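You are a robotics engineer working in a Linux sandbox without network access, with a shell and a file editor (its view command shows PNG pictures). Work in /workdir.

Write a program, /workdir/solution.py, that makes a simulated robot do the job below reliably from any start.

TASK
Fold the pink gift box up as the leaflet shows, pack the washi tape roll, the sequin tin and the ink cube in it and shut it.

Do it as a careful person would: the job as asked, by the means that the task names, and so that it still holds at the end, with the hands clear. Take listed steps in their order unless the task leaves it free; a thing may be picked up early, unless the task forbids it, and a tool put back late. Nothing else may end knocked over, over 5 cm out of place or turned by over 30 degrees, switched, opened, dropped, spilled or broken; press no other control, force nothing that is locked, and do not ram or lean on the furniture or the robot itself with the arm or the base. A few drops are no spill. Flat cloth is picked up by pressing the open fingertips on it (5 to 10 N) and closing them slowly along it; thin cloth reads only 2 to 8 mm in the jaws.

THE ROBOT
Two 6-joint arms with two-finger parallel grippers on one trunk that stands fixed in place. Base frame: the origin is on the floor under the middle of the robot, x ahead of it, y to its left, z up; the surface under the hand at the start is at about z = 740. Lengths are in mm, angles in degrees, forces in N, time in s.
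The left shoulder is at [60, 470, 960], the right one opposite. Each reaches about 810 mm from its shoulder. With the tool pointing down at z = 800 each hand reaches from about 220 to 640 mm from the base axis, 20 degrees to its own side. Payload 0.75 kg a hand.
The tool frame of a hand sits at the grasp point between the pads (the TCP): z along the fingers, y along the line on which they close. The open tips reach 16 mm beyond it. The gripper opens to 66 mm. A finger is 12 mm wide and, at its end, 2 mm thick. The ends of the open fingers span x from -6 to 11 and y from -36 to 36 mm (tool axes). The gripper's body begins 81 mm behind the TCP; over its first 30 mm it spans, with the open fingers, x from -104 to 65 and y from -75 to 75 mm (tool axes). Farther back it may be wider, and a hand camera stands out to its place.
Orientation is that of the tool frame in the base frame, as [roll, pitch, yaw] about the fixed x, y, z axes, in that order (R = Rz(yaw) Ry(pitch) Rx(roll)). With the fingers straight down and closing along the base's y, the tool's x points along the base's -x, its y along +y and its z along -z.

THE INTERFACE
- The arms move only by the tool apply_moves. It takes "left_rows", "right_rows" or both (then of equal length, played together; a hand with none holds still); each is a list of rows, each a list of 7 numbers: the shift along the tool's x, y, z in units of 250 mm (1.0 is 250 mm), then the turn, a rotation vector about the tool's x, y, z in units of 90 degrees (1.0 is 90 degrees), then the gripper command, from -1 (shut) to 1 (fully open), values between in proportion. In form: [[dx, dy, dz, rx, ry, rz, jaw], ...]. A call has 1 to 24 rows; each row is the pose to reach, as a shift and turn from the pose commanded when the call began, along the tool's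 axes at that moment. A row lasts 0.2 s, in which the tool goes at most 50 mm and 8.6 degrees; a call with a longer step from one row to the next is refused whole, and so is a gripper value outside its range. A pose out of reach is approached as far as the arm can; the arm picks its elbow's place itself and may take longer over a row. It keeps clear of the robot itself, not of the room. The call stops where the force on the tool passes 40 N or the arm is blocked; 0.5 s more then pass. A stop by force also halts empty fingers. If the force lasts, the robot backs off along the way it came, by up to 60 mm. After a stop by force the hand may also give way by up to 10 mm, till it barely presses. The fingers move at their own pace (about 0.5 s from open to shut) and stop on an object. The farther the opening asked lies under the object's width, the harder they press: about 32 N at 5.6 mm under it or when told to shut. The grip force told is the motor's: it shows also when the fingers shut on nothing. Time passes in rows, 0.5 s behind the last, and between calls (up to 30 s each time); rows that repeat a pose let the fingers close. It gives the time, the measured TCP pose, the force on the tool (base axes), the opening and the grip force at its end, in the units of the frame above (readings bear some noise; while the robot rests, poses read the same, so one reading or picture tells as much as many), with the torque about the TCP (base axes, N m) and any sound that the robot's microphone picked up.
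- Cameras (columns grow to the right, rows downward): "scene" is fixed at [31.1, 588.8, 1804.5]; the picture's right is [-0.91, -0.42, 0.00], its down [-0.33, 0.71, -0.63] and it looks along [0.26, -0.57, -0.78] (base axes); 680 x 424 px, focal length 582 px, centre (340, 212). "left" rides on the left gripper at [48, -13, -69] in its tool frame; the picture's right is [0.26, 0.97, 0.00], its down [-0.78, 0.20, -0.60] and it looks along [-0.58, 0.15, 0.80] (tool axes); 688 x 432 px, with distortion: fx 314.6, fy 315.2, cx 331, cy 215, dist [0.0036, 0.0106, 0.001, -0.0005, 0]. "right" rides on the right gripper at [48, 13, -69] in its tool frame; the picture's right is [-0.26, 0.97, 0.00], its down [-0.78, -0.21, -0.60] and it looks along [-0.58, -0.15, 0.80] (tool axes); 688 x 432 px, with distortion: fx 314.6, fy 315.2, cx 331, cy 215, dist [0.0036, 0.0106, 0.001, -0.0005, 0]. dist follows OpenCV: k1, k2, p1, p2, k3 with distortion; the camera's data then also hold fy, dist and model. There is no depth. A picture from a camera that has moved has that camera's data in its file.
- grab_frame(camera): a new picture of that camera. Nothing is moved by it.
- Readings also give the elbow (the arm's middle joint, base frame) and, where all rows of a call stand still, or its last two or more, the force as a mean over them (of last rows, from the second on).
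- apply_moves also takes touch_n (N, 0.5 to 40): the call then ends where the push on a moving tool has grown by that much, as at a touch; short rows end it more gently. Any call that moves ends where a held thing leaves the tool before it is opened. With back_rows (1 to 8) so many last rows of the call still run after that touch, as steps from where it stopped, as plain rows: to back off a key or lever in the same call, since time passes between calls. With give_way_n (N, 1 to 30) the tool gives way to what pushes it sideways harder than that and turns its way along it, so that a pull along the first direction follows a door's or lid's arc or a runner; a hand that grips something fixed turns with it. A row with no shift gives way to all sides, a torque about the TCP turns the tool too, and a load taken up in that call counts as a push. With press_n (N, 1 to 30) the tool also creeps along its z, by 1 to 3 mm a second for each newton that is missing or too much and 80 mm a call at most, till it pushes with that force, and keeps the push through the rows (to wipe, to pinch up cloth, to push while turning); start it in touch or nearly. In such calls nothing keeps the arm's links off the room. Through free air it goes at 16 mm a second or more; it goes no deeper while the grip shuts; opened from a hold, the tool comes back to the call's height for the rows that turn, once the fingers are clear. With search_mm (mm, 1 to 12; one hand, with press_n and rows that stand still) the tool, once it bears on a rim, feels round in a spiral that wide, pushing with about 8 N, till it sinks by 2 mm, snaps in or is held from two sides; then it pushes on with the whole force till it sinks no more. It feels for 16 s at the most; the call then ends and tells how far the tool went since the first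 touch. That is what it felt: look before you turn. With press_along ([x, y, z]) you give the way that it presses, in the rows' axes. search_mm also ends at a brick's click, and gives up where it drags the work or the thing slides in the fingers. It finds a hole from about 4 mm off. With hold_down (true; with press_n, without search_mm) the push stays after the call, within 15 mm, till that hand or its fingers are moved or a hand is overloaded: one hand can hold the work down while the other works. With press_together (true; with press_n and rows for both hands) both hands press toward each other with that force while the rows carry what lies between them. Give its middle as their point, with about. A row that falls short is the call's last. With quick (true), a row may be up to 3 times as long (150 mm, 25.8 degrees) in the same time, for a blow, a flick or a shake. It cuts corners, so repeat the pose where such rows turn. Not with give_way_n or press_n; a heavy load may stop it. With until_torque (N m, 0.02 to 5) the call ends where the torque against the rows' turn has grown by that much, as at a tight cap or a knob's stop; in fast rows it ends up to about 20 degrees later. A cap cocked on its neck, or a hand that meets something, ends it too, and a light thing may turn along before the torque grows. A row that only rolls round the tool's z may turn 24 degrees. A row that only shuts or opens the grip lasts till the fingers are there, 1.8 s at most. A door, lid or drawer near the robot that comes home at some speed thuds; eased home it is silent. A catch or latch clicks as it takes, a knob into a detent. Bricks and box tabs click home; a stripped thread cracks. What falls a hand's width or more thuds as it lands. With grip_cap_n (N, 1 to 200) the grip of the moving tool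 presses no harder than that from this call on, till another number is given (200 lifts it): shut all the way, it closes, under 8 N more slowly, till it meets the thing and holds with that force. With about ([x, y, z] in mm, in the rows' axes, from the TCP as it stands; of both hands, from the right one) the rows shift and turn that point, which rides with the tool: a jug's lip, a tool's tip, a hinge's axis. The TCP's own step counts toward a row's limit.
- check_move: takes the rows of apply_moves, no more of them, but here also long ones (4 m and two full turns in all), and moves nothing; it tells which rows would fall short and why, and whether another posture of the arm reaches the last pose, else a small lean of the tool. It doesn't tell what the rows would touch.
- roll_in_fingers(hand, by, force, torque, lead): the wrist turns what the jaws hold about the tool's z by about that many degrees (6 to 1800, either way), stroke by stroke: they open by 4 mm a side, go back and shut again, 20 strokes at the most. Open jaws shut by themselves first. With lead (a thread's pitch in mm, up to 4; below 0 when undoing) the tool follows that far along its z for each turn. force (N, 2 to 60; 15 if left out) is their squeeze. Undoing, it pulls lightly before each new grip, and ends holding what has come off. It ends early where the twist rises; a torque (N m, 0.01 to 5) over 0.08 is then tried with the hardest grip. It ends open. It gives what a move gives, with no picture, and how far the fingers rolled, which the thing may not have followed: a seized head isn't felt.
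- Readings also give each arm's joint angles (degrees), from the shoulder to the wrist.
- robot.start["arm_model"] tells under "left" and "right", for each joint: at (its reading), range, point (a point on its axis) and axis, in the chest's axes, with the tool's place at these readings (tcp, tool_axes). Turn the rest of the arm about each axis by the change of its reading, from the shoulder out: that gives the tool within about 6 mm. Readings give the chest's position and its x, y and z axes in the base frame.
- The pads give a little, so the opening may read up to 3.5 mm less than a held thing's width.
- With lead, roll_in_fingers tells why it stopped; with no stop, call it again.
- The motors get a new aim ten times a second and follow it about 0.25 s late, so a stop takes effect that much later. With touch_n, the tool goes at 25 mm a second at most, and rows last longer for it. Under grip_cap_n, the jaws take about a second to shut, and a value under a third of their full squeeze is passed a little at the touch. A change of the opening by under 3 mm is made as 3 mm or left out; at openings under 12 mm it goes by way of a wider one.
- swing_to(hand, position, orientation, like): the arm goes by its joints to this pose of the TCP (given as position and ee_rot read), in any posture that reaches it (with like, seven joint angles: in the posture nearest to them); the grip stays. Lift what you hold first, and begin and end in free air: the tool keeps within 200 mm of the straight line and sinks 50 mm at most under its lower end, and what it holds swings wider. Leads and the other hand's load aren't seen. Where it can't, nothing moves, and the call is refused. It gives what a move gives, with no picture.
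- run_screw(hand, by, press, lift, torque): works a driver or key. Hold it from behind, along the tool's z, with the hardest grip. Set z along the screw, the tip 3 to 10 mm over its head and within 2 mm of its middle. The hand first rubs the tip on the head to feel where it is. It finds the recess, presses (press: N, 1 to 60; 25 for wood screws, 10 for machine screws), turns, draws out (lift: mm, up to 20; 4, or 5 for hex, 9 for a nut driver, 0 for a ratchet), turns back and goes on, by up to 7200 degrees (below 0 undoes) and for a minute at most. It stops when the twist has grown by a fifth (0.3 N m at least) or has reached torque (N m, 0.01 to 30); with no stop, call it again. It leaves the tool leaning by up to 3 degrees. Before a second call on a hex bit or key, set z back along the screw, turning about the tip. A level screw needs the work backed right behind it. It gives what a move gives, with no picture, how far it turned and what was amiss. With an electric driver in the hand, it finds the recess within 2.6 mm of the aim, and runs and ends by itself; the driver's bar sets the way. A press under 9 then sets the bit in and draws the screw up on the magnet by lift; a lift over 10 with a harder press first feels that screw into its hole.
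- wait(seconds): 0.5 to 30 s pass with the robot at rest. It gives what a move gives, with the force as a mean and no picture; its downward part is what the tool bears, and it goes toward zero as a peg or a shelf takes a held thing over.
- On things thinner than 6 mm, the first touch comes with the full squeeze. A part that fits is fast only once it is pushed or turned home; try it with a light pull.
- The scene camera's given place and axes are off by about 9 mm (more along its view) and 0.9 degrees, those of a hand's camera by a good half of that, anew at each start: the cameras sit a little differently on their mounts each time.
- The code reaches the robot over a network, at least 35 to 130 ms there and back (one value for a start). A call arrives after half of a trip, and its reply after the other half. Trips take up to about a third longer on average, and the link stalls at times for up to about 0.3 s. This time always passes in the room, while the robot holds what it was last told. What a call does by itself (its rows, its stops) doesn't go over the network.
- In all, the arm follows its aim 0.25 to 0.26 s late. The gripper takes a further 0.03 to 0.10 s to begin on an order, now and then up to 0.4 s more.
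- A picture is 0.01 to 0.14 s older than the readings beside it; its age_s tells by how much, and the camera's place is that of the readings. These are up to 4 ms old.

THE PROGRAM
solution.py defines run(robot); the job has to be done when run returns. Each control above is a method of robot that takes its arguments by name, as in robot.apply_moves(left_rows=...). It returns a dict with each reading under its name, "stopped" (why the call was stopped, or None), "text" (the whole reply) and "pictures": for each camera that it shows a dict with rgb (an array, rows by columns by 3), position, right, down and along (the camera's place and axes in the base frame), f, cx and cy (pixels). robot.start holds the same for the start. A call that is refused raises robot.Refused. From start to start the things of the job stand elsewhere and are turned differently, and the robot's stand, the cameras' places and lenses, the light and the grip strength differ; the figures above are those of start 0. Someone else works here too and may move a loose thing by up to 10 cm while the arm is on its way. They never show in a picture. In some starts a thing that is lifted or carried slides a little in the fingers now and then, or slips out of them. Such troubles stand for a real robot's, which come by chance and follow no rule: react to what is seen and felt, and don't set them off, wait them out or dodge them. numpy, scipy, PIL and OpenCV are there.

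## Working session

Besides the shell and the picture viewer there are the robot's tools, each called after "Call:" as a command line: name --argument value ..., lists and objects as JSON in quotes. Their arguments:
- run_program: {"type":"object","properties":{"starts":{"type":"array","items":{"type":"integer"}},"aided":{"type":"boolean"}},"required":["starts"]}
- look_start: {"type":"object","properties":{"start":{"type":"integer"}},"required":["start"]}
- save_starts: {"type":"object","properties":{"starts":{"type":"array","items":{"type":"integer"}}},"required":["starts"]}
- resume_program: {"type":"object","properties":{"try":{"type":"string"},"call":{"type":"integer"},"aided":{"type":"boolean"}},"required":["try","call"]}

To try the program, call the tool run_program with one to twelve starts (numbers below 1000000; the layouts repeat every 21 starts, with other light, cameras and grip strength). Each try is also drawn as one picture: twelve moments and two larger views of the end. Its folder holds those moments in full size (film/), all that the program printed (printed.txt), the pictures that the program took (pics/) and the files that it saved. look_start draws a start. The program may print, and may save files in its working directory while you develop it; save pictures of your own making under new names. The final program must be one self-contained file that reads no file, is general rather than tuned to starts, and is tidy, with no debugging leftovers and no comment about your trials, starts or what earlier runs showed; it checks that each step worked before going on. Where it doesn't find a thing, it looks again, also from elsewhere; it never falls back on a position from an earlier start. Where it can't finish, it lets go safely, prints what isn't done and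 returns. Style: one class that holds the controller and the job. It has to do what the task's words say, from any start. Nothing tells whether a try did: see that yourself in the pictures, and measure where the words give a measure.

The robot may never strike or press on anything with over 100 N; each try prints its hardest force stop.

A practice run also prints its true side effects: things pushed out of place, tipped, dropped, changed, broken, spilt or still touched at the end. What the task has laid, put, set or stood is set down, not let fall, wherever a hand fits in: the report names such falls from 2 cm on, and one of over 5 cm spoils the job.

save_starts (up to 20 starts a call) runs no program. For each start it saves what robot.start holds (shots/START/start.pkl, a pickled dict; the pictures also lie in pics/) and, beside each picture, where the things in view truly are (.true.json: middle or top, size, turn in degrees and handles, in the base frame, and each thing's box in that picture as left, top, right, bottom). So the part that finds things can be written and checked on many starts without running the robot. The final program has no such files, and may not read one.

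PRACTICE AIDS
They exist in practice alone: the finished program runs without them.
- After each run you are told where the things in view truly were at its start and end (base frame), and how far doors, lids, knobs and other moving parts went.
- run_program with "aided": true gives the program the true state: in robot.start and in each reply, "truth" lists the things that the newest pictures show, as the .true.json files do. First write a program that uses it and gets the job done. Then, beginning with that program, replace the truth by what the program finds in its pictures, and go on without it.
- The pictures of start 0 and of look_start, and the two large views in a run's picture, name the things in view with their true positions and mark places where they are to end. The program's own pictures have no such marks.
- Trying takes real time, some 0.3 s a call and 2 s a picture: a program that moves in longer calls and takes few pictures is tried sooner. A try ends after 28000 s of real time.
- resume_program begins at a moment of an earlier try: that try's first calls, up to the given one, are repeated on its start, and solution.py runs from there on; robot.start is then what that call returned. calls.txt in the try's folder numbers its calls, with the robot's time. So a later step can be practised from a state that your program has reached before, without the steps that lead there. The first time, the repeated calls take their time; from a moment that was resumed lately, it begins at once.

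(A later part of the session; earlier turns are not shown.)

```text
truly, at the end (base frame, mm): pink gift box middle [393.0, 31.0, 741.0], turned 169.0 degrees; pink gift box inside top [393.0, 29.0, 743.0], turned 169.0 degrees; pink gift box wall top middle [406.0, 98.0, 787.0], turned to 83.7 degrees (shut 90.0, open 0.0); ball nut middle [329.0, -455.0, 752.0], turned -90.0 degrees; pink gift box front wall middle [407.0, 101.0, 764.0], turned to 89.4 degrees (shut 90.0, open 0.0); price board middle [409.0, -487.0, 777.0], turned -90.0 degrees; pink gift box inner wall middle [406.0, 94.0, 765.0], turned to 95.4 degrees (shut 90.0, open 0.0); pink gift box lid flap middle [405.0, 90.0, 762.0], turned to 84.2 degrees (shut 90.0, open 0.0); header sign middle [489.0, -487.0, 779.0], turned -90.0 degrees; pink gift box right side middle [314.0, 46.0, 764.0], turned to 91.4 degrees (shut 90.0, open 0.0); ball nut middle [329.0, -519.0, 752.0], turned -90.0 degrees; pink gift box right lid wing middle [318.0, 40.0, 766.0], turned to 95.3 degrees (shut 90.0, open 0.0); pink gift box lid middle [392.0, 24.0, 783.0], turned to 95.4 degrees (shut 90.0, open 0.0); stand post middle [574.0, -452.0, 835.0], turned -90.0 degrees; pink gift box back wall middle [379.0, -40.0, 764.0], turned to 87.4 degrees (shut 90.0, open 0.0); pink gift box right back ear middle [325.0, -26.0, 763.0], turned to 89.6 degrees (shut 90.0, open 0.0)
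truly, parts that move: pink gift box right side turns from 90 (shut) to 0 (open) degrees: 0 at the start, 0 to 156.5 on the way, 91.4 at the end; pink gift box right back ear turns from 90 (shut) to 0 (open) degrees: 0 at the start, -65.2 to 159.9 on the way, 89.6 at the end; pink gift box right front ear turns from 90 (shut) to 0 (open) degrees: -0 at the start, -58.4 to 162 on the way, 89.6 at the end; pink gift box back wall turns from 90 (shut) to 0 (open) degrees: -0 at the start, -1 to 90.7 on the way, 87.4 at the end; pink gift box front wall turns from 90 (shut) to 0 (open) degrees: -0 at the start, -0.7 to 91.2 on the way, 89.4 at the end; pink gift box lid flap turns from 90 (shut) to 0 (open) degrees: 0 at the start, -14.6 to 108.5 on the way, 84.2 at the end; pink gift box right lid wing turns from 90 (shut) to 0 (open) degrees: 0 at the start, 0 to 161.9 on the way, 95.3 at the end; pink gift box wall top turns from 90 (shut) to 0 (open) degrees: -0 at the start, -0 to 97.1 on the way, 83.7 at the end
Trying to lift the near side: the edge slipped from the fingers.
Trying to move the box to raise the front wall: stopped in row 2 (right hand): the force on the tool passed its limit at 40 N (the readings are from after the stop); the commanded pose is now the measured one.
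Trying to pack the ink cube: the ink cube has moved.
The box is folded, packed and shut.

start 202: the program ran to its end; ended at 1440 s after 708 calls; force stops 0; side effects: none; picture: runs/110_start202/film.png
truly, at the start (base frame, mm): pink gift box middle [448.0, 29.0, 741.0], turned 174.0 degrees; washi tape roll middle [319.0, -336.0, 750.0], turned -54.0 degrees; pink gift box inside top [448.0, 27.0, 743.0], turned 174.0 degrees; sequin tin middle [412.0, -323.0, 750.0], turned -83.0 degrees; ink cube middle [514.0, -377.0, 750.0], turned -109.0 degrees; price board middle [409.0, -487.0, 777.0], turned -90.0 degrees; ball nut middle [329.0, -455.0, 752.0], turned -90.0 degrees; header sign middle [489.0, -487.0, 779.0], turned -90.0 degrees; ball nut middle [329.0, -519.0, 752.0], turned -90.0 degrees; stand post middle [574.0, -452.0, 835.0], turned -90.0 degrees; parts holder middle [492.0, -487.0, 752.0], turned -90.0 degrees; stand post middle [574.0, -522.0, 835.0], turned -90.0 degrees; pink gift box lid flap middle [420.0, -238.0, 741.0], turned to 0.0 degrees (shut 90.0, open 0.0); pink gift box right side middle [344.0, 39.0, 741.0], turned to 0.0 degrees (shut 90.0, open 0.0); pink gift box right back ear middle [335.0, -54.0, 741.0], turned to 0.0 degrees (shut 90.0, open 0.0); charm peg middle [393.0, -646.0, 758.0], turned -90.0 degrees
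truly, at the end (base frame, mm): pink gift box middle [393.0, 34.0, 741.0], turned 168.0 degrees; pink gift box inside top [393.0, 32.0, 743.0], turned 168.0 degrees; pink gift box wall top middle [407.0, 101.0, 787.0], turned to 87.4 degrees (shut 90.0, open 0.0); ball nut middle [329.0, -455.0, 752.0], turned -90.0 degrees; price board middle [409.0, -487.0, 777.0], turned -90.0 degrees; pink gift box front wall middle [408.0, 104.0, 764.0], turned to 89.4 degrees (shut 90.0, open 0.0); pink gift box inner wall middle [406.0, 97.0, 765.0], turned to 91.7 degrees (shut 90.0, open 0.0); pink gift box lid flap middle [405.0, 93.0, 762.0], turned to 84.2 degrees (shut 90.0, open 0.0); header sign middle [489.0, -487.0, 779.0], turned -90.0 degrees; pink gift box right side middle [314.0, 51.0, 764.0], turned to 91.4 degrees (shut 90.0, open 0.0); ball nut middle [329.0, -519.0, 752.0], turned -90.0 degrees; pink gift box right lid wing middle [319.0, 44.0, 766.0], turned to 97.2 degrees (shut 90.0, open 0.0); stand post middle [574.0, -452.0, 835.0], turned -90.0 degrees; pink gift box lid middle [392.0, 27.0, 783.0], turned to 95.4 degrees (shut 90.0, open 0.0); pink gift box back wall middle [378.0, -37.0, 764.0], turned to 87.4 degrees (shut 90.0, open 0.0); parts holder middle [492.0, -487.0, 752.0], turned -90.0 degrees
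truly, parts that move: pink gift box lid flap turns from 90 (shut) to 0 (open) degrees: 0 at the start, -11.4 to 107 on the way, 84.2 at the end; pink gift box right side turns from 90 (shut) to 0 (open) degrees: 0 at the start, 0 to 156.9 on the way, 91.4 at the end; pink gift box right back ear turns from 90 (shut) to 0 (open) degrees: 0 at the start, -66.3 to 158.7 on the way, 89.5 at the end; pink gift box right lid wing turns from 90 (shut) to 0 (open) degrees: 0 at the start, 0 to 165 on the way, 97.2 at the end; pink gift box lid turns from 90 (shut) to 0 (open) degrees: 0 at the start, -0.4 to 95.4 on the way, 95.4 at the end; pink gift box left lid wing turns from 90 (shut) to 0 (open) degrees: 0 at the start, 0 to 162.9 on the way, 95.6 at the end; pink gift box right front ear turns from 90 (shut) to 0 (open) degrees: -0 at the start, -58.6 to 161 on the way, 89.6 at the end; pink gift box front wall turns from 90 (shut) to 0 (open) degrees: -0 at the start, -1 to 90.7 on the way, 89.4 at the end
Trying to lift the near side: the edge slipped from the fingers.
Trying to lift the near side: the edge slipped from the fingers.
The box is folded, packed and shut.

start 203: the program ran to its end; ended at 1414 s after 700 calls; force stops 0; side effects: none; picture: runs/110_start203/film.png
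truly, at the start (base frame, mm): pink gift box middle [447.0, 39.0, 741.0], turned 175.0 degrees; washi tape roll middle [357.0, -304.0, 750.0], turned -119.0 degrees; pink gift box inside top [446.0, 37.0, 743.0], turned 175.0 degrees; sequin tin middle [533.0, -312.0, 750.0], turned -74.0 degrees; ink cube middle [664.0, -264.0, 750.0], turned -110.0 degrees; pink gift box lid flap middle [425.0, -228.0, 741.0], turned to 0.0 degrees (shut 90.0, open 0.0); ball nut middle [379.0, -405.0, 752.0], turned -90.0 degrees; price board middle [459.0, -437.0, 777.0], turned -90.0 degrees; header sign middle [539.0, -437.0, 779.0], turned -90.0 degrees; pink gift box lid middle [432.0, -144.0, 741.0], turned to 0.0 degrees (shut 90.0, open 0.0); ball nut middle [379.0, -469.0, 752.0], turned -90.0 degrees; pink gift box right lid wing middle [338.0, -139.0, 741.0], turned to 0.0 degrees (shut 90.0, open 0.0); stand post middle [624.0, -402.0, 835.0], turned -90.0 degrees; pink gift box right side middle [343.0, 47.0, 741.0], turned to 0.0 degrees (shut 90.0, open 0.0); pink gift box left lid wing middle [525.0, -154.0, 741.0], turned to 0.0 degrees (shut 90.0, open 0.0); parts holder middle [542.0, -437.0, 752.0], turned -90.0 degrees
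truly, at the end (base frame, mm): pink gift box middle [389.0, 38.0, 741.0], turned 170.0 degrees; pink gift box inside top [389.0, 36.0, 743.0], turned 170.0 degrees; ball nut middle [379.0, -405.0, 752.0], turned -90.0 degrees; pink gift box wall top middle [401.0, 105.0, 787.0], turned to 84.5 degrees (shut 90.0, open 0.0); price board middle [460.0, -438.0, 777.0], turned -90.0 degrees; pink gift box front wall middle [402.0, 108.0, 764.0], turned to 89.4 degrees (shut 90.0, open 0.0); pink gift box inner wall middle [401.0, 101.0, 765.0], turned to 94.6 degrees (shut 90.0, open 0.0); ball nut middle [379.0, -469.0, 752.0], turned -90.0 degrees; pink gift box lid flap middle [400.0, 97.0, 762.0], turned to 84.2 degrees (shut 90.0, open 0.0); pink gift box right side middle [309.0, 52.0, 764.0], turned to 91.4 degrees (shut 90.0, open 0.0); pink gift box right lid wing middle [314.0, 46.0, 766.0], turned to 95.8 degrees (shut 90.0, open 0.0); header sign middle [540.0, -439.0, 779.0], turned -90.0 degrees; pink gift box lid middle [388.0, 31.0, 783.0], turned to 95.4 degrees (shut 90.0, open 0.0); pink gift box back wall middle [376.0, -34.0, 764.0], turned to 87.4 degrees (shut 90.0, open 0.0); parts holder middle [542.0, -439.0, 752.0], turned -90.0 degrees; stand post middle [625.0, -404.0, 835.0], turned -90.0 degrees
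truly, parts that move: pink gift box lid flap turns from 90 (shut) to 0 (open) degrees: 0 at the start, -11.9 to 108.4 on the way, 84.2 at the end; pink gift box lid turns from 90 (shut) to 0 (open) degrees: 0 at the start, -0.4 to 95.4 on the way, 95.4 at the end; pink gift box right lid wing turns from 90 (shut) to 0 (open) degrees: 0 at the start, -0.4 to 163 on the way, 95.8 at the end; pink gift box right side turns from 90 (shut) to 0 (open) degrees: 0 at the start, 0 to 158.3 on the way, 91.4 at the end; pink gift box left lid wing turns from 90 (shut) to 0 (open) degrees: 0 at the start, -1.6 to 164.7 on the way, 97 at the end; pink gift box right back ear turns from 90 (shut) to 0 (open) degrees: 0 at the start, -70.9 to 160 on the way, 89.5 at the end; pink gift box right front ear turns from 90 (shut) to 0 (open) degrees: -0 at the start, -66.4 to 156.7 on the way, 89.6 at the end; pink gift box front wall turns from 90 (shut) to 0 (open) degrees: -0 at the start, -0.6 to 90.7 on the way, 89.4 at the end
Trying to pack the ink cube: the ink cube has moved.
The box is folded, packed and shut.

start 204: the program ran to its end; ended at 1403 s after 653 calls; force stops 0; side effects: none; picture: runs/110_start204/film.png
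truly, at the start (base frame, mm): pink gift box middle [462.0, 56.0, 741.0], turned -180.0 degrees; washi tape roll middle [394.0, -350.0, 750.0], turned -88.0 degrees; pink gift box inside top [462.0, 54.0, 743.0], turned -180.0 degrees; sequin tin middle [530.0, -359.0, 750.0], turned -53.0 degrees; ink cube middle [456.0, -278.0, 750.0], turned -109.0 degrees; price board middle [459.0, -487.0, 777.0], turned -90.0 degrees; ball nut middle [379.0, -455.0, 752.0], turned -90.0 degrees; pink gift box right back ear middle [358.0, -38.0, 741.0], turned to 0.0 degrees (shut 90.0, open 0.0); pink gift box right side middle [358.0, 55.0, 741.0], turned to 0.0 degrees (shut 90.0, open 0.0); header sign middle [539.0, -487.0, 779.0], turned -90.0 degrees; ball nut middle [379.0, -519.0, 752.0], turned -90.0 degrees; pink gift box right lid wing middle [368.0, -131.0, 741.0], turned to 0.0 degrees (shut 90.0, open 0.0); stand post middle [624.0, -452.0, 835.0], turned -90.0 degrees; pink gift box back wall middle [462.0, -39.0, 741.0], turned to -0.0 degrees (shut 90.0, open 0.0); parts holder middle [542.0, -487.0, 752.0], turned -90.0 degrees; pink gift box right front ear middle [358.0, 152.0, 741.0], turned to -0.0 degrees (shut 90.0, open 0.0)
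truly, at the end (base frame, mm): pink gift box middle [383.0, 34.0, 741.0], turned 168.0 degrees; pink gift box inside top [382.0, 32.0, 743.0], turned 168.0 degrees; pink gift box wall top middle [397.0, 101.0, 787.0], turned to 83.9 degrees (shut 90.0, open 0.0); ball nut middle [379.0, -455.0, 752.0], turned -90.0 degrees; pink gift box front wall middle [397.0, 104.0, 764.0], turned to 89.4 degrees (shut 90.0, open 0.0); pink gift box inner wall middle [396.0, 97.0, 765.0], turned to 95.1 degrees (shut 90.0, open 0.0); pink gift box lid flap middle [395.0, 93.0, 762.0], turned to 84.2 degrees (shut 90.0, open 0.0); price board middle [459.0, -487.0, 777.0], turned -90.0 degrees; pink gift box right side middle [303.0, 50.0, 764.0], turned to 91.4 degrees (shut 90.0, open 0.0); pink gift box right lid wing middle [308.0, 44.0, 766.0], turned to 95.5 degrees (shut 90.0, open 0.0); ball nut middle [379.0, -519.0, 752.0], turned -90.0 degrees; pink gift box back wall middle [368.0, -37.0, 764.0], turned to 87.4 degrees (shut 90.0, open 0.0); pink gift box lid middle [381.0, 27.0, 783.0], turned to 95.4 degrees (shut 90.0, open 0.0); pink gift box right back ear middle [314.0, -22.0, 763.0], turned to 89.5 degrees (shut 90.0, open 0.0); header sign middle [539.0, -487.0, 779.0], turned -90.0 degrees; parts holder middle [542.0, -487.0, 752.0], turned -90.0 degrees
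truly, parts that move: pink gift box right back ear turns from 90 (shut) to 0 (open) degrees: 0 at the start, -67 to 159.1 on the way, 89.5 at the end; pink gift box right side turns from 90 (shut) to 0 (open) degrees: 0 at the start, 0 to 157.2 on the way, 91.4 at the end; pink gift box right lid wing turns from 90 (shut) to 0 (open) degrees: 0 at the start, 0 to 161.9 on the way, 95.5 at the end; pink gift box back wall turns from 90 (shut) to 0 (open) degrees: -0 at the start, -0.9 to 90.7 on the way, 87.4 at the end; pink gift box right front ear turns from 90 (shut) to 0 (open) degrees: -0 at the start, -59.7 to 160.2 on the way, 89.6 at the end; pink gift box lid flap turns from 90 (shut) to 0 (open) degrees: 0 at the start, -12.2 to 108 on the way, 84.2 at the end; pink gift box lid turns from 90 (shut) to 0 (open) degrees: 0 at the start, -0.1 to 95.4 on the way, 95.4 at the end; pink gift box front wall turns from 90 (shut) to 0 (open) degrees: -0 at the start, -1.1 to 90.9 on the way, 89.4 at the end
The box is folded, packed and shut.

start 205: the program ran to its end; ended at 1504 s after 700 calls; force stops 3, the hardest at 40 N; side effects: none; picture: runs/110_start205/film.png
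truly, at the start (base frame, mm): pink gift box middle [406.0, 41.0, 741.0], turned -179.0 degrees; washi tape roll middle [349.0, -305.0, 750.0], turned -110.0 degrees; pink gift box inside top [406.0, 39.0, 743.0], turned -179.0 degrees; sequin tin middle [474.0, -301.0, 750.0], turned -55.0 degrees; ink cube middle [422.0, -376.0, 750.0], turned -82.0 degrees; stand post middle [574.0, -452.0, 835.0], turned -90.0 degrees; header sign middle [489.0, -487.0, 779.0], turned -90.0 degrees; price board middle [409.0, -487.0, 777.0], turned -90.0 degrees; stand post middle [574.0, -522.0, 835.0], turned -90.0 degrees; parts holder middle [492.0, -487.0, 752.0], turned -90.0 degrees; ball nut middle [329.0, -455.0, 752.0], turned -90.0 degrees; pink gift box right side middle [302.0, 39.0, 741.0], turned to 0.0 degrees (shut 90.0, open 0.0); ball nut middle [329.0, -519.0, 752.0], turned -90.0 degrees; pink gift box right back ear middle [303.0, -54.0, 741.0], turned to 0.0 degrees (shut 90.0, open 0.0); pink gift box lid flap middle [410.0, -227.0, 741.0], turned to 0.0 degrees (shut 90.0, open 0.0); pink gift box back wall middle [407.0, -53.0, 741.0], turned to -0.0 degrees (shut 90.0, open 0.0)
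truly, at the end (base frame, mm): pink gift box middle [402.0, 40.0, 741.0], turned 170.0 degrees; pink gift box inside top [401.0, 38.0, 743.0], turned 170.0 degrees; pink gift box wall top middle [414.0, 108.0, 786.0], turned to 91.0 degrees (shut 90.0, open 0.0); ball nut middle [329.0, -455.0, 752.0], turned -90.0 degrees; price board middle [409.0, -487.0, 777.0], turned -90.0 degrees; pink gift box front wall middle [414.0, 111.0, 764.0], turned to 89.4 degrees (shut 90.0, open 0.0); pink gift box inner wall middle [413.0, 104.0, 764.0], turned to 88.1 degrees (shut 90.0, open 0.0); pink gift box lid flap middle [412.0, 99.0, 764.0], turned to 84.9 degrees (shut 90.0, open 0.0); header sign middle [489.0, -487.0, 779.0], turned -90.0 degrees; pink gift box right side middle [322.0, 54.0, 764.0], turned to 91.4 degrees (shut 90.0, open 0.0); pink gift box right lid wing middle [327.0, 48.0, 767.0], turned to 96.2 degrees (shut 90.0, open 0.0); ball nut middle [329.0, -519.0, 752.0], turned -90.0 degrees; stand post middle [574.0, -452.0, 835.0], turned -90.0 degrees; pink gift box lid middle [400.0, 33.0, 784.0], turned to 94.6 degrees (shut 90.0, open 0.0); parts holder middle [492.0, -487.0, 752.0], turned -90.0 degrees; pink gift box back wall middle [389.0, -31.0, 764.0], turned to 87.4 degrees (shut 90.0, open 0.0)
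truly, parts that move: pink gift box right side turns from 90 (shut) to 0 (open) degrees: 0 at the start, 0 to 156.4 on the way, 91.4 at the end; pink gift box right back ear turns from 90 (shut) to 0 (open) degrees: 0 at the start, -64.7 to 162.2 on the way, 89.5 at the end; pink gift box lid flap turns from 90 (shut) to 0 (open) degrees: 0 at the start, -12.4 to 107.7 on the way, 84.9 at the end; pink gift box back wall turns from 90 (shut) to 0 (open) degrees: -0 at the start, -0.6 to 90.8 on the way, 87.4 at the end; pink gift box right lid wing turns from 90 (shut) to 0 (open) degrees: 0 at the start, 0 to 164.1 on the way, 96.2 at the end; pink gift box lid turns from 90 (shut) to 0 (open) degrees: 0 at the start, -0.2 to 94.6 on the way, 94.6 at the end; pink gift box left lid wing turns from 90 (shut) to 0 (open) degrees: 0 at the start, 0 to 160.1 on the way, 94 at the end; pink gift box right front ear turns from 90 (shut) to 0 (open) degrees: -0 at the start, -57.8 to 159.2 on the way, 89.6 at the end
Trying to fold the far back ear in: stopped in row 11 (right hand): the force on the tool passed its limit at 40 N (the readings are from after the stop); the commanded pose is now the measured one.
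Trying to move the box to lift the inner wall: stopped in row 3 (right hand): the force on the tool passed its limit at 40 N (the readings are from after the stop); the commanded pose is now the measured one.
Trying to move the box to lift the inner wall: stopped in row 4 (right hand): the force on the tool passed its limit at 40 N (the readings are from after the stop); the commanded pose is now the measured one.
The box is folded, packed and shut.

start 206: the program ran to its end; ended at 1669 s after 834 calls; force stops 1, the hardest at 40 N; side effects: none; picture: runs/110_start206/film.png
truly, at the start (base frame, mm): pink gift box middle [395.0, 48.0, 741.0], turned 166.0 degrees; washi tape roll middle [338.0, -304.0, 750.0], turned -98.0 degrees; pink gift box inside top [395.0, 46.0, 743.0], turned 166.0 degrees; sequin tin middle [417.0, -310.0, 750.0], turned -56.0 degrees; ink cube middle [501.0, -283.0, 750.0], turned -69.0 degrees; ball nut middle [329.0, -455.0, 752.0], turned -90.0 degrees; pink gift box lid flap middle [330.0, -212.0, 741.0], turned to 0.0 degrees (shut 90.0, open 0.0); price board middle [409.0, -487.0, 777.0], turned -90.0 degrees; ball nut middle [329.0, -519.0, 752.0], turned -90.0 degrees; pink gift box right back ear middle [272.0, -18.0, 741.0], turned to 0.0 degrees (shut 90.0, open 0.0); pink gift box right side middle [294.0, 73.0, 741.0], turned to 0.0 degrees (shut 90.0, open 0.0); header sign middle [489.0, -487.0, 779.0], turned -90.0 degrees; pink gift box back wall middle [372.0, -44.0, 741.0], turned to -0.0 degrees (shut 90.0, open 0.0); pink gift box lid middle [351.0, -130.0, 741.0], turned to 0.0 degrees (shut 90.0, open 0.0); pink gift box left lid wing middle [441.0, -156.0, 741.0], turned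 to 0.0 degrees (shut 90.0, open 0.0); pink gift box right lid wing middle [259.0, -110.0, 741.0], turned to 0.0 degrees (shut 90.0, open 0.0)
truly, at the end (base frame, mm): pink gift box middle [393.0, 36.0, 741.0], turned 167.0 degrees; pink gift box inside top [392.0, 34.0, 743.0], turned 167.0 degrees; pink gift box wall top middle [408.0, 103.0, 787.0], turned to 90.4 degrees (shut 90.0, open 0.0); ball nut middle [329.0, -455.0, 752.0], turned -90.0 degrees; pink gift box front wall middle [408.0, 106.0, 764.0], turned to 89.4 degrees (shut 90.0, open 0.0); pink gift box inner wall middle [407.0, 99.0, 764.0], turned to 88.7 degrees (shut 90.0, open 0.0); price board middle [409.0, -487.0, 777.0], turned -90.0 degrees; pink gift box lid flap middle [406.0, 95.0, 764.0], turned to 85.0 degrees (shut 90.0, open 0.0); pink gift box right side middle [313.0, 54.0, 764.0], turned to 90.2 degrees (shut 90.0, open 0.0); pink gift box right lid wing middle [318.0, 48.0, 767.0], turned to 94.7 degrees (shut 90.0, open 0.0); header sign middle [489.0, -487.0, 779.0], turned -90.0 degrees; ball nut middle [329.0, -519.0, 752.0], turned -90.0 degrees; pink gift box lid middle [391.0, 29.0, 784.0], turned to 94.6 degrees (shut 90.0, open 0.0); pink gift box back wall middle [377.0, -35.0, 764.0], turned to 87.4 degrees (shut 90.0, open 0.0); stand post middle [574.0, -452.0, 835.0], turned -90.0 degrees; pink gift box right back ear middle [323.0, -19.0, 764.0], turned to 89.4 degrees (shut 90.0, open 0.0)
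truly, parts that move: pink gift box lid flap turns from 90 (shut) to 0 (open) degrees: 0 at the start, -13.2 to 107.5 on the way, 85 at the end; pink gift box right back ear turns from 90 (shut) to 0 (open) degrees: 0 at the start, -67.8 to 159 on the way, 89.4 at the end; pink gift box right side turns from 90 (shut) to 0 (open) degrees: 0 at the start, 0 to 157.4 on the way, 90.2 at the end; pink gift box back wall turns from 90 (shut) to 0 (open) degrees: -0 at the start, -0.8 to 90.7 on the way, 87.4 at the end; pink gift box lid turns from 90 (shut) to 0 (open) degrees: 0 at the start, -0.4 to 94.6 on the way, 94.6 at the end; pink gift box left lid wing turns from 90 (shut) to 0 (open) degrees: 0 at the start, -1 to 165.9 on the way, 97.4 at the end; pink gift box right lid wing turns from 90 (shut) to 0 (open) degrees: 0 at the start, 0 to 161.2 on the way, 94.7 at the end; pink gift box right front ear turns from 90 (shut) to 0 (open) degrees: -0 at the start, -60 to 157.1 on the way, 89.6 at the end
Trying to lift the near side: the edge slipped from the fingers.
Trying to fold the far back ear in: stopped in row 11 (right hand): the force on the tool passed its limit at 40 N (the readings are from after the stop); the commanded pose is now the measured one.
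Trying to roll the front wall over: stopped in row 3 (left hand): the arm was blocked (hand on the other arm); the commanded pose is now the measured one.
Trying to pack the ink cube: the ink cube has moved.
The box is folded, packed and shut.
Not confirmed: the front wall stands, but its tabs were not heard to click home.

start 207: the program ran to its end; ended at 1447 s after 683 calls; force stops 0; side effects: none; picture: runs/110_start207/film.png
truly, at the start (base frame, mm): pink gift box middle [474.0, 12.0, 741.0], turned 169.0 degrees; washi tape roll middle [300.0, -287.0, 750.0], turned -91.0 degrees; pink gift box inside top [474.0, 10.0, 743.0], turned 169.0 degrees; sequin tin middle [451.0, -334.0, 750.0], turned -64.0 degrees; ink cube middle [543.0, -317.0, 750.0], turned -80.0 degrees; price board middle [409.0, -487.0, 777.0], turned -90.0 degrees; ball nut middle [329.0, -455.0, 752.0], turned -90.0 degrees; header sign middle [489.0, -487.0, 779.0], turned -90.0 degrees; ball nut middle [329.0, -519.0, 752.0], turned -90.0 degrees; pink gift box right side middle [372.0, 32.0, 741.0], turned to 0.0 degrees (shut 90.0, open 0.0); pink gift box right back ear middle [354.0, -60.0, 741.0], turned to 0.0 degrees (shut 90.0, open 0.0); parts holder middle [492.0, -487.0, 752.0], turned -90.0 degrees; stand post middle [574.0, -452.0, 835.0], turned -90.0 degrees; stand post middle [574.0, -522.0, 835.0], turned -90.0 degrees; pink gift box right front ear middle [391.0, 127.0, 741.0], turned to -0.0 degrees (shut 90.0, open 0.0); pink gift box back wall middle [456.0, -81.0, 741.0], turned to -0.0 degrees (shut 90.0, open 0.0)
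truly, at the end (base frame, mm): pink gift box middle [383.0, 34.0, 741.0], turned 167.0 degrees; pink gift box inside top [383.0, 33.0, 743.0], turned 167.0 degrees; pink gift box wall top middle [399.0, 101.0, 787.0], turned to 84.9 degrees (shut 90.0, open 0.0); ball nut middle [329.0, -455.0, 752.0], turned -90.0 degrees; pink gift box front wall middle [400.0, 104.0, 764.0], turned to 89.4 degrees (shut 90.0, open 0.0); pink gift box inner wall middle [398.0, 98.0, 765.0], turned to 94.2 degrees (shut 90.0, open 0.0); price board middle [409.0, -487.0, 777.0], turned -90.0 degrees; pink gift box lid flap middle [397.0, 93.0, 762.0], turned to 84.2 degrees (shut 90.0, open 0.0); pink gift box right side middle [304.0, 53.0, 764.0], turned to 90.0 degrees (shut 90.0, open 0.0); pink gift box right lid wing middle [309.0, 47.0, 766.0], turned to 94.9 degrees (shut 90.0, open 0.0); header sign middle [489.0, -487.0, 779.0], turned -90.0 degrees; ball nut middle [329.0, -519.0, 752.0], turned -90.0 degrees; pink gift box lid middle [382.0, 28.0, 783.0], turned to 95.4 degrees (shut 90.0, open 0.0); pink gift box back wall middle [367.0, -36.0, 764.0], turned to 87.4 degrees (shut 90.0, open 0.0); stand post middle [574.0, -452.0, 835.0], turned -90.0 degrees; pink gift box right back ear middle [313.0, -19.0, 764.0], turned to 89.4 degrees (shut 90.0, open 0.0)
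truly, parts that move: pink gift box right side turns from 90 (shut) to 0 (open) degrees: 0 at the start, 0 to 156.9 on the way, 90 at the end; pink gift box right back ear turns from 90 (shut) to 0 (open) degrees: 0 at the start, -66.4 to 157 on the way, 89.4 at the end; pink gift box right front ear turns from 90 (shut) to 0 (open) degrees: -0 at the start, -58.3 to 159.1 on the way, 89.6 at the end; pink gift box back wall turns from 90 (shut) to 0 (open) degrees: -0 at the start, -0.6 to 90.7 on the way, 87.4 at the end; pink gift box lid flap turns from 90 (shut) to 0 (open) degrees: 0 at the start, -12.9 to 104.7 on the way, 84.2 at the end; pink gift box right lid wing turns from 90 (shut) to 0 (open) degrees: 0 at the start, -0.8 to 161.6 on the way, 94.9 at the end; pink gift box lid turns from 90 (shut) to 0 (open) degrees: 0 at the start, -0.2 to 95.4 on the way, 95.4 at the end; pink gift box front wall turns from 90 (shut) to 0 (open) degrees: -0 at the start, -1.1 to 90.8 on the way, 89.4 at the end
The box is folded, packed and shut.
```

```bash
cd /workdir && timeout 200 python3 chk.py 110
```

```text
(no output)
```

View /workdir/v/a.png

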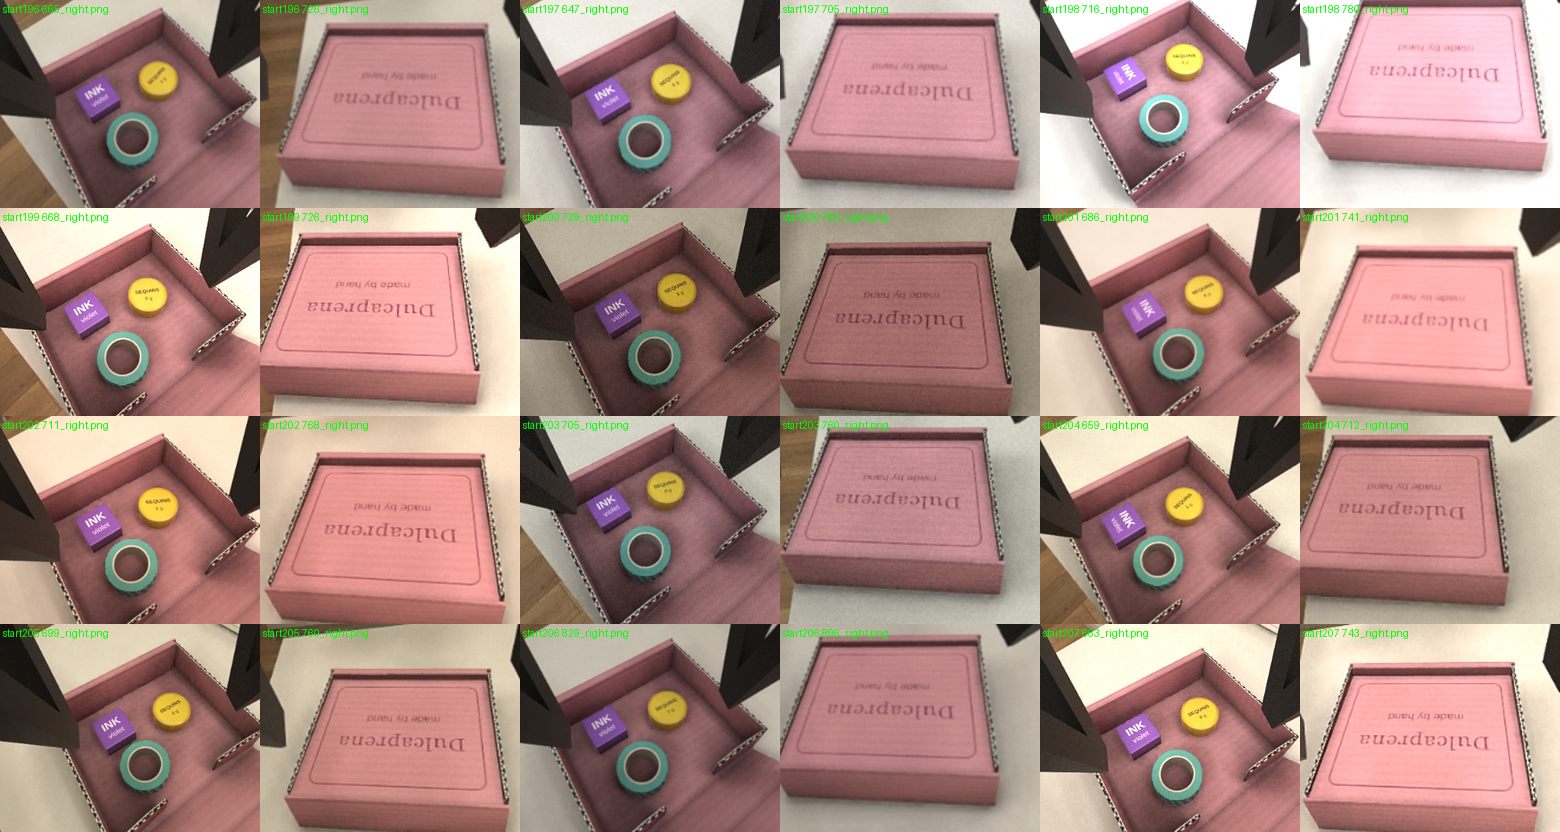

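```bash
cd /workdir; ls runs/110_start206; grep -n -i "click" runs/110_start20[56]/calls.txt | head; sed -n 1384,1440p solution.py; head -c 1500 runs/110_start206/calls.txt
```

```text
calls.txt
film
film.png
pics
printed.txt
solution.py
                  left=[Stop(at(62, 12), jaw=26), Stop(at(66, 12), jaw=0)])
        for push in (6, 12, 18):
            if self.opening("left") < 10.5:
                break
            self.move(speed=50, rest=3, left=[Stop(at(67, 12), B @ (0, push, 0))],
                      right=[Stop(pin, B @ (0, -0.7 * push, -22))])
        if self.opening("left") > 13:
            raise Failed("the inner wall did not close")
        self.angles.update(front=90, rim=90, inner=90)
        for push in (22, 30):
            if self.clicks < 2:
                self.move(speed=50, rest=5, left=[Stop(at(68, 12), B @ (0, 3, -push), firm=(push, push + 2))])
        self.move(speed=50, left=[at(68, 9)], right=[Stop(pin, -18 * Z)])
        self.move(speed=80, options=FULL_GRIP, left=[Stop(at(66, 12), jaw=24), at(66, 58)])
        if self.clicks < 2:
            self.move(speed=80, left=[Stop(at(66, 56), jaw=0)])
            self.settle("left", at(66, 54), 1.5)
            self.move(speed=50, rest=3, left=[at(66, 50), Stop(at(66, 49), -10 * Z, firm=(14, 18))])
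        self.move(left=[at(66, 54), at(66, 90)])
        self.withdraw("right")

    # ------------------------------------------------------------ back wall, wings and flap

    def take_front(self):
        """Take the box by its double front wall with the left hand."""
        T = self.box @ finger_at(tool_axes(X * sin(38) - Z * cos(38), Y, -X), (0, 68, 20))
        above = shifted(T, 34 * Z)
        self.approach("left", self.posture("left", shifted(T, 80 * Z), T), 32, above)
        self.move(speed=70, left=[T])
        self.settle("left", T, 1.5)
        self.shut_on("left", T)
        if not 4 < self.opening("left") < 14:
            raise Failed("the front wall was missed")
        self.handle = inv(self.box) @ self.tool("left")

    def let_go_of_front(self):
        T = self.box @ self.handle
        self.handle = None
        self.move(speed=90, left=[T, Stop(T, jaw=26), shifted(T, 70 * Z)])

    def slide_to(self, place):
        """Slide the box by its front wall to a place and hold it down there."""
        if self.handle is None:
            self.take_front()
        goal = on_table(*place)
        self.move(speed=60, left=[blend(self.box, goal, u) @ self.handle for u in np.linspace(0, 1, 5)])
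        self.box = goal
        self.settle("left", goal @ self.handle, 1.5)
        self.move(left=[Stop(goal @ self.handle, -12 * Z)])
        if self.opening("left") < 4:
            raise Failed("the front wall slipped from the fingers")

    def raise_back(self):
        """Tip the box till its lid can be taken, set it down again and lift the back wall upright."""
        goal, shares = on_table(410, 0, 0), np.linspace(0, 1, 16)

        def tipped(angle):
1 3.0 s apply_moves
2 5.6 s apply_moves
3 5.7 s grab_frame
4 9.4 s apply_moves
5 9.5 s grab_frame
6 15.0 s apply_moves
7 16.0 s apply_moves
8 16.1 s grab_frame
9 20.6 s apply_moves
10 20.6 s grab_frame
11 24.2 s apply_moves
12 24.2 s grab_frame
13 26.9 s apply_moves
14 28.9 s apply_moves
15 29.0 s grab_frame
16 32.7 s apply_moves
17 32.7 s grab_frame
18 38.3 s apply_moves
19 39.2 s apply_moves
20 39.3 s grab_frame
21 44.0 s apply_moves
22 44.1 s grab_frame
23 47.8 s apply_moves
24 47.9 s grab_frame
25 54.8 s apply_moves
26 54.9 s grab_frame
27 58.6 s apply_moves
28 58.6 s grab_frame
29 62.6 s apply_moves
30 66.0 s apply_moves
31 67.4 s apply_moves
32 69.2 s apply_moves
33 70.6 s apply_moves
34 72.0 s apply_moves
35 73.2 s apply_moves
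36 74.3 s apply_moves
37 75.5 s apply_moves
38 76.9 s apply_moves
39 78.3 s apply_moves
40 79.7 s apply_moves
41 81.3 s apply_moves
42 84.7 s apply_moves
43 89.3 s apply_moves
44 89.4 s grab_frame
45 94.1 s apply_moves
46 94.1 s grab_frame
47 96.5 s apply_moves
48 97.7 s apply_moves
49 98.7 s apply_moves
50 99.7 s apply_moves
51 100.6 s apply_moves
52 101.6 s apply_moves
53 102.6 s apply_moves
54 102.6 s grab_frame
55 105.1 s apply_moves
56 106.5 s apply_moves
57 110.3 s apply_moves
58 114.9 s wait
59 116.7 s apply_moves
60 118.3 s apply_moves
61 120.0 s apply_moves
62 121.8 s apply_moves
63 121.9 s grab_frame
64 123.0 s apply_moves
65 123.1 s grab_frame
66 125.9 s apply_moves
67 127.0 s apply_moves
68 128.0 s apply_moves
69 129.0 s apply_moves
7
```

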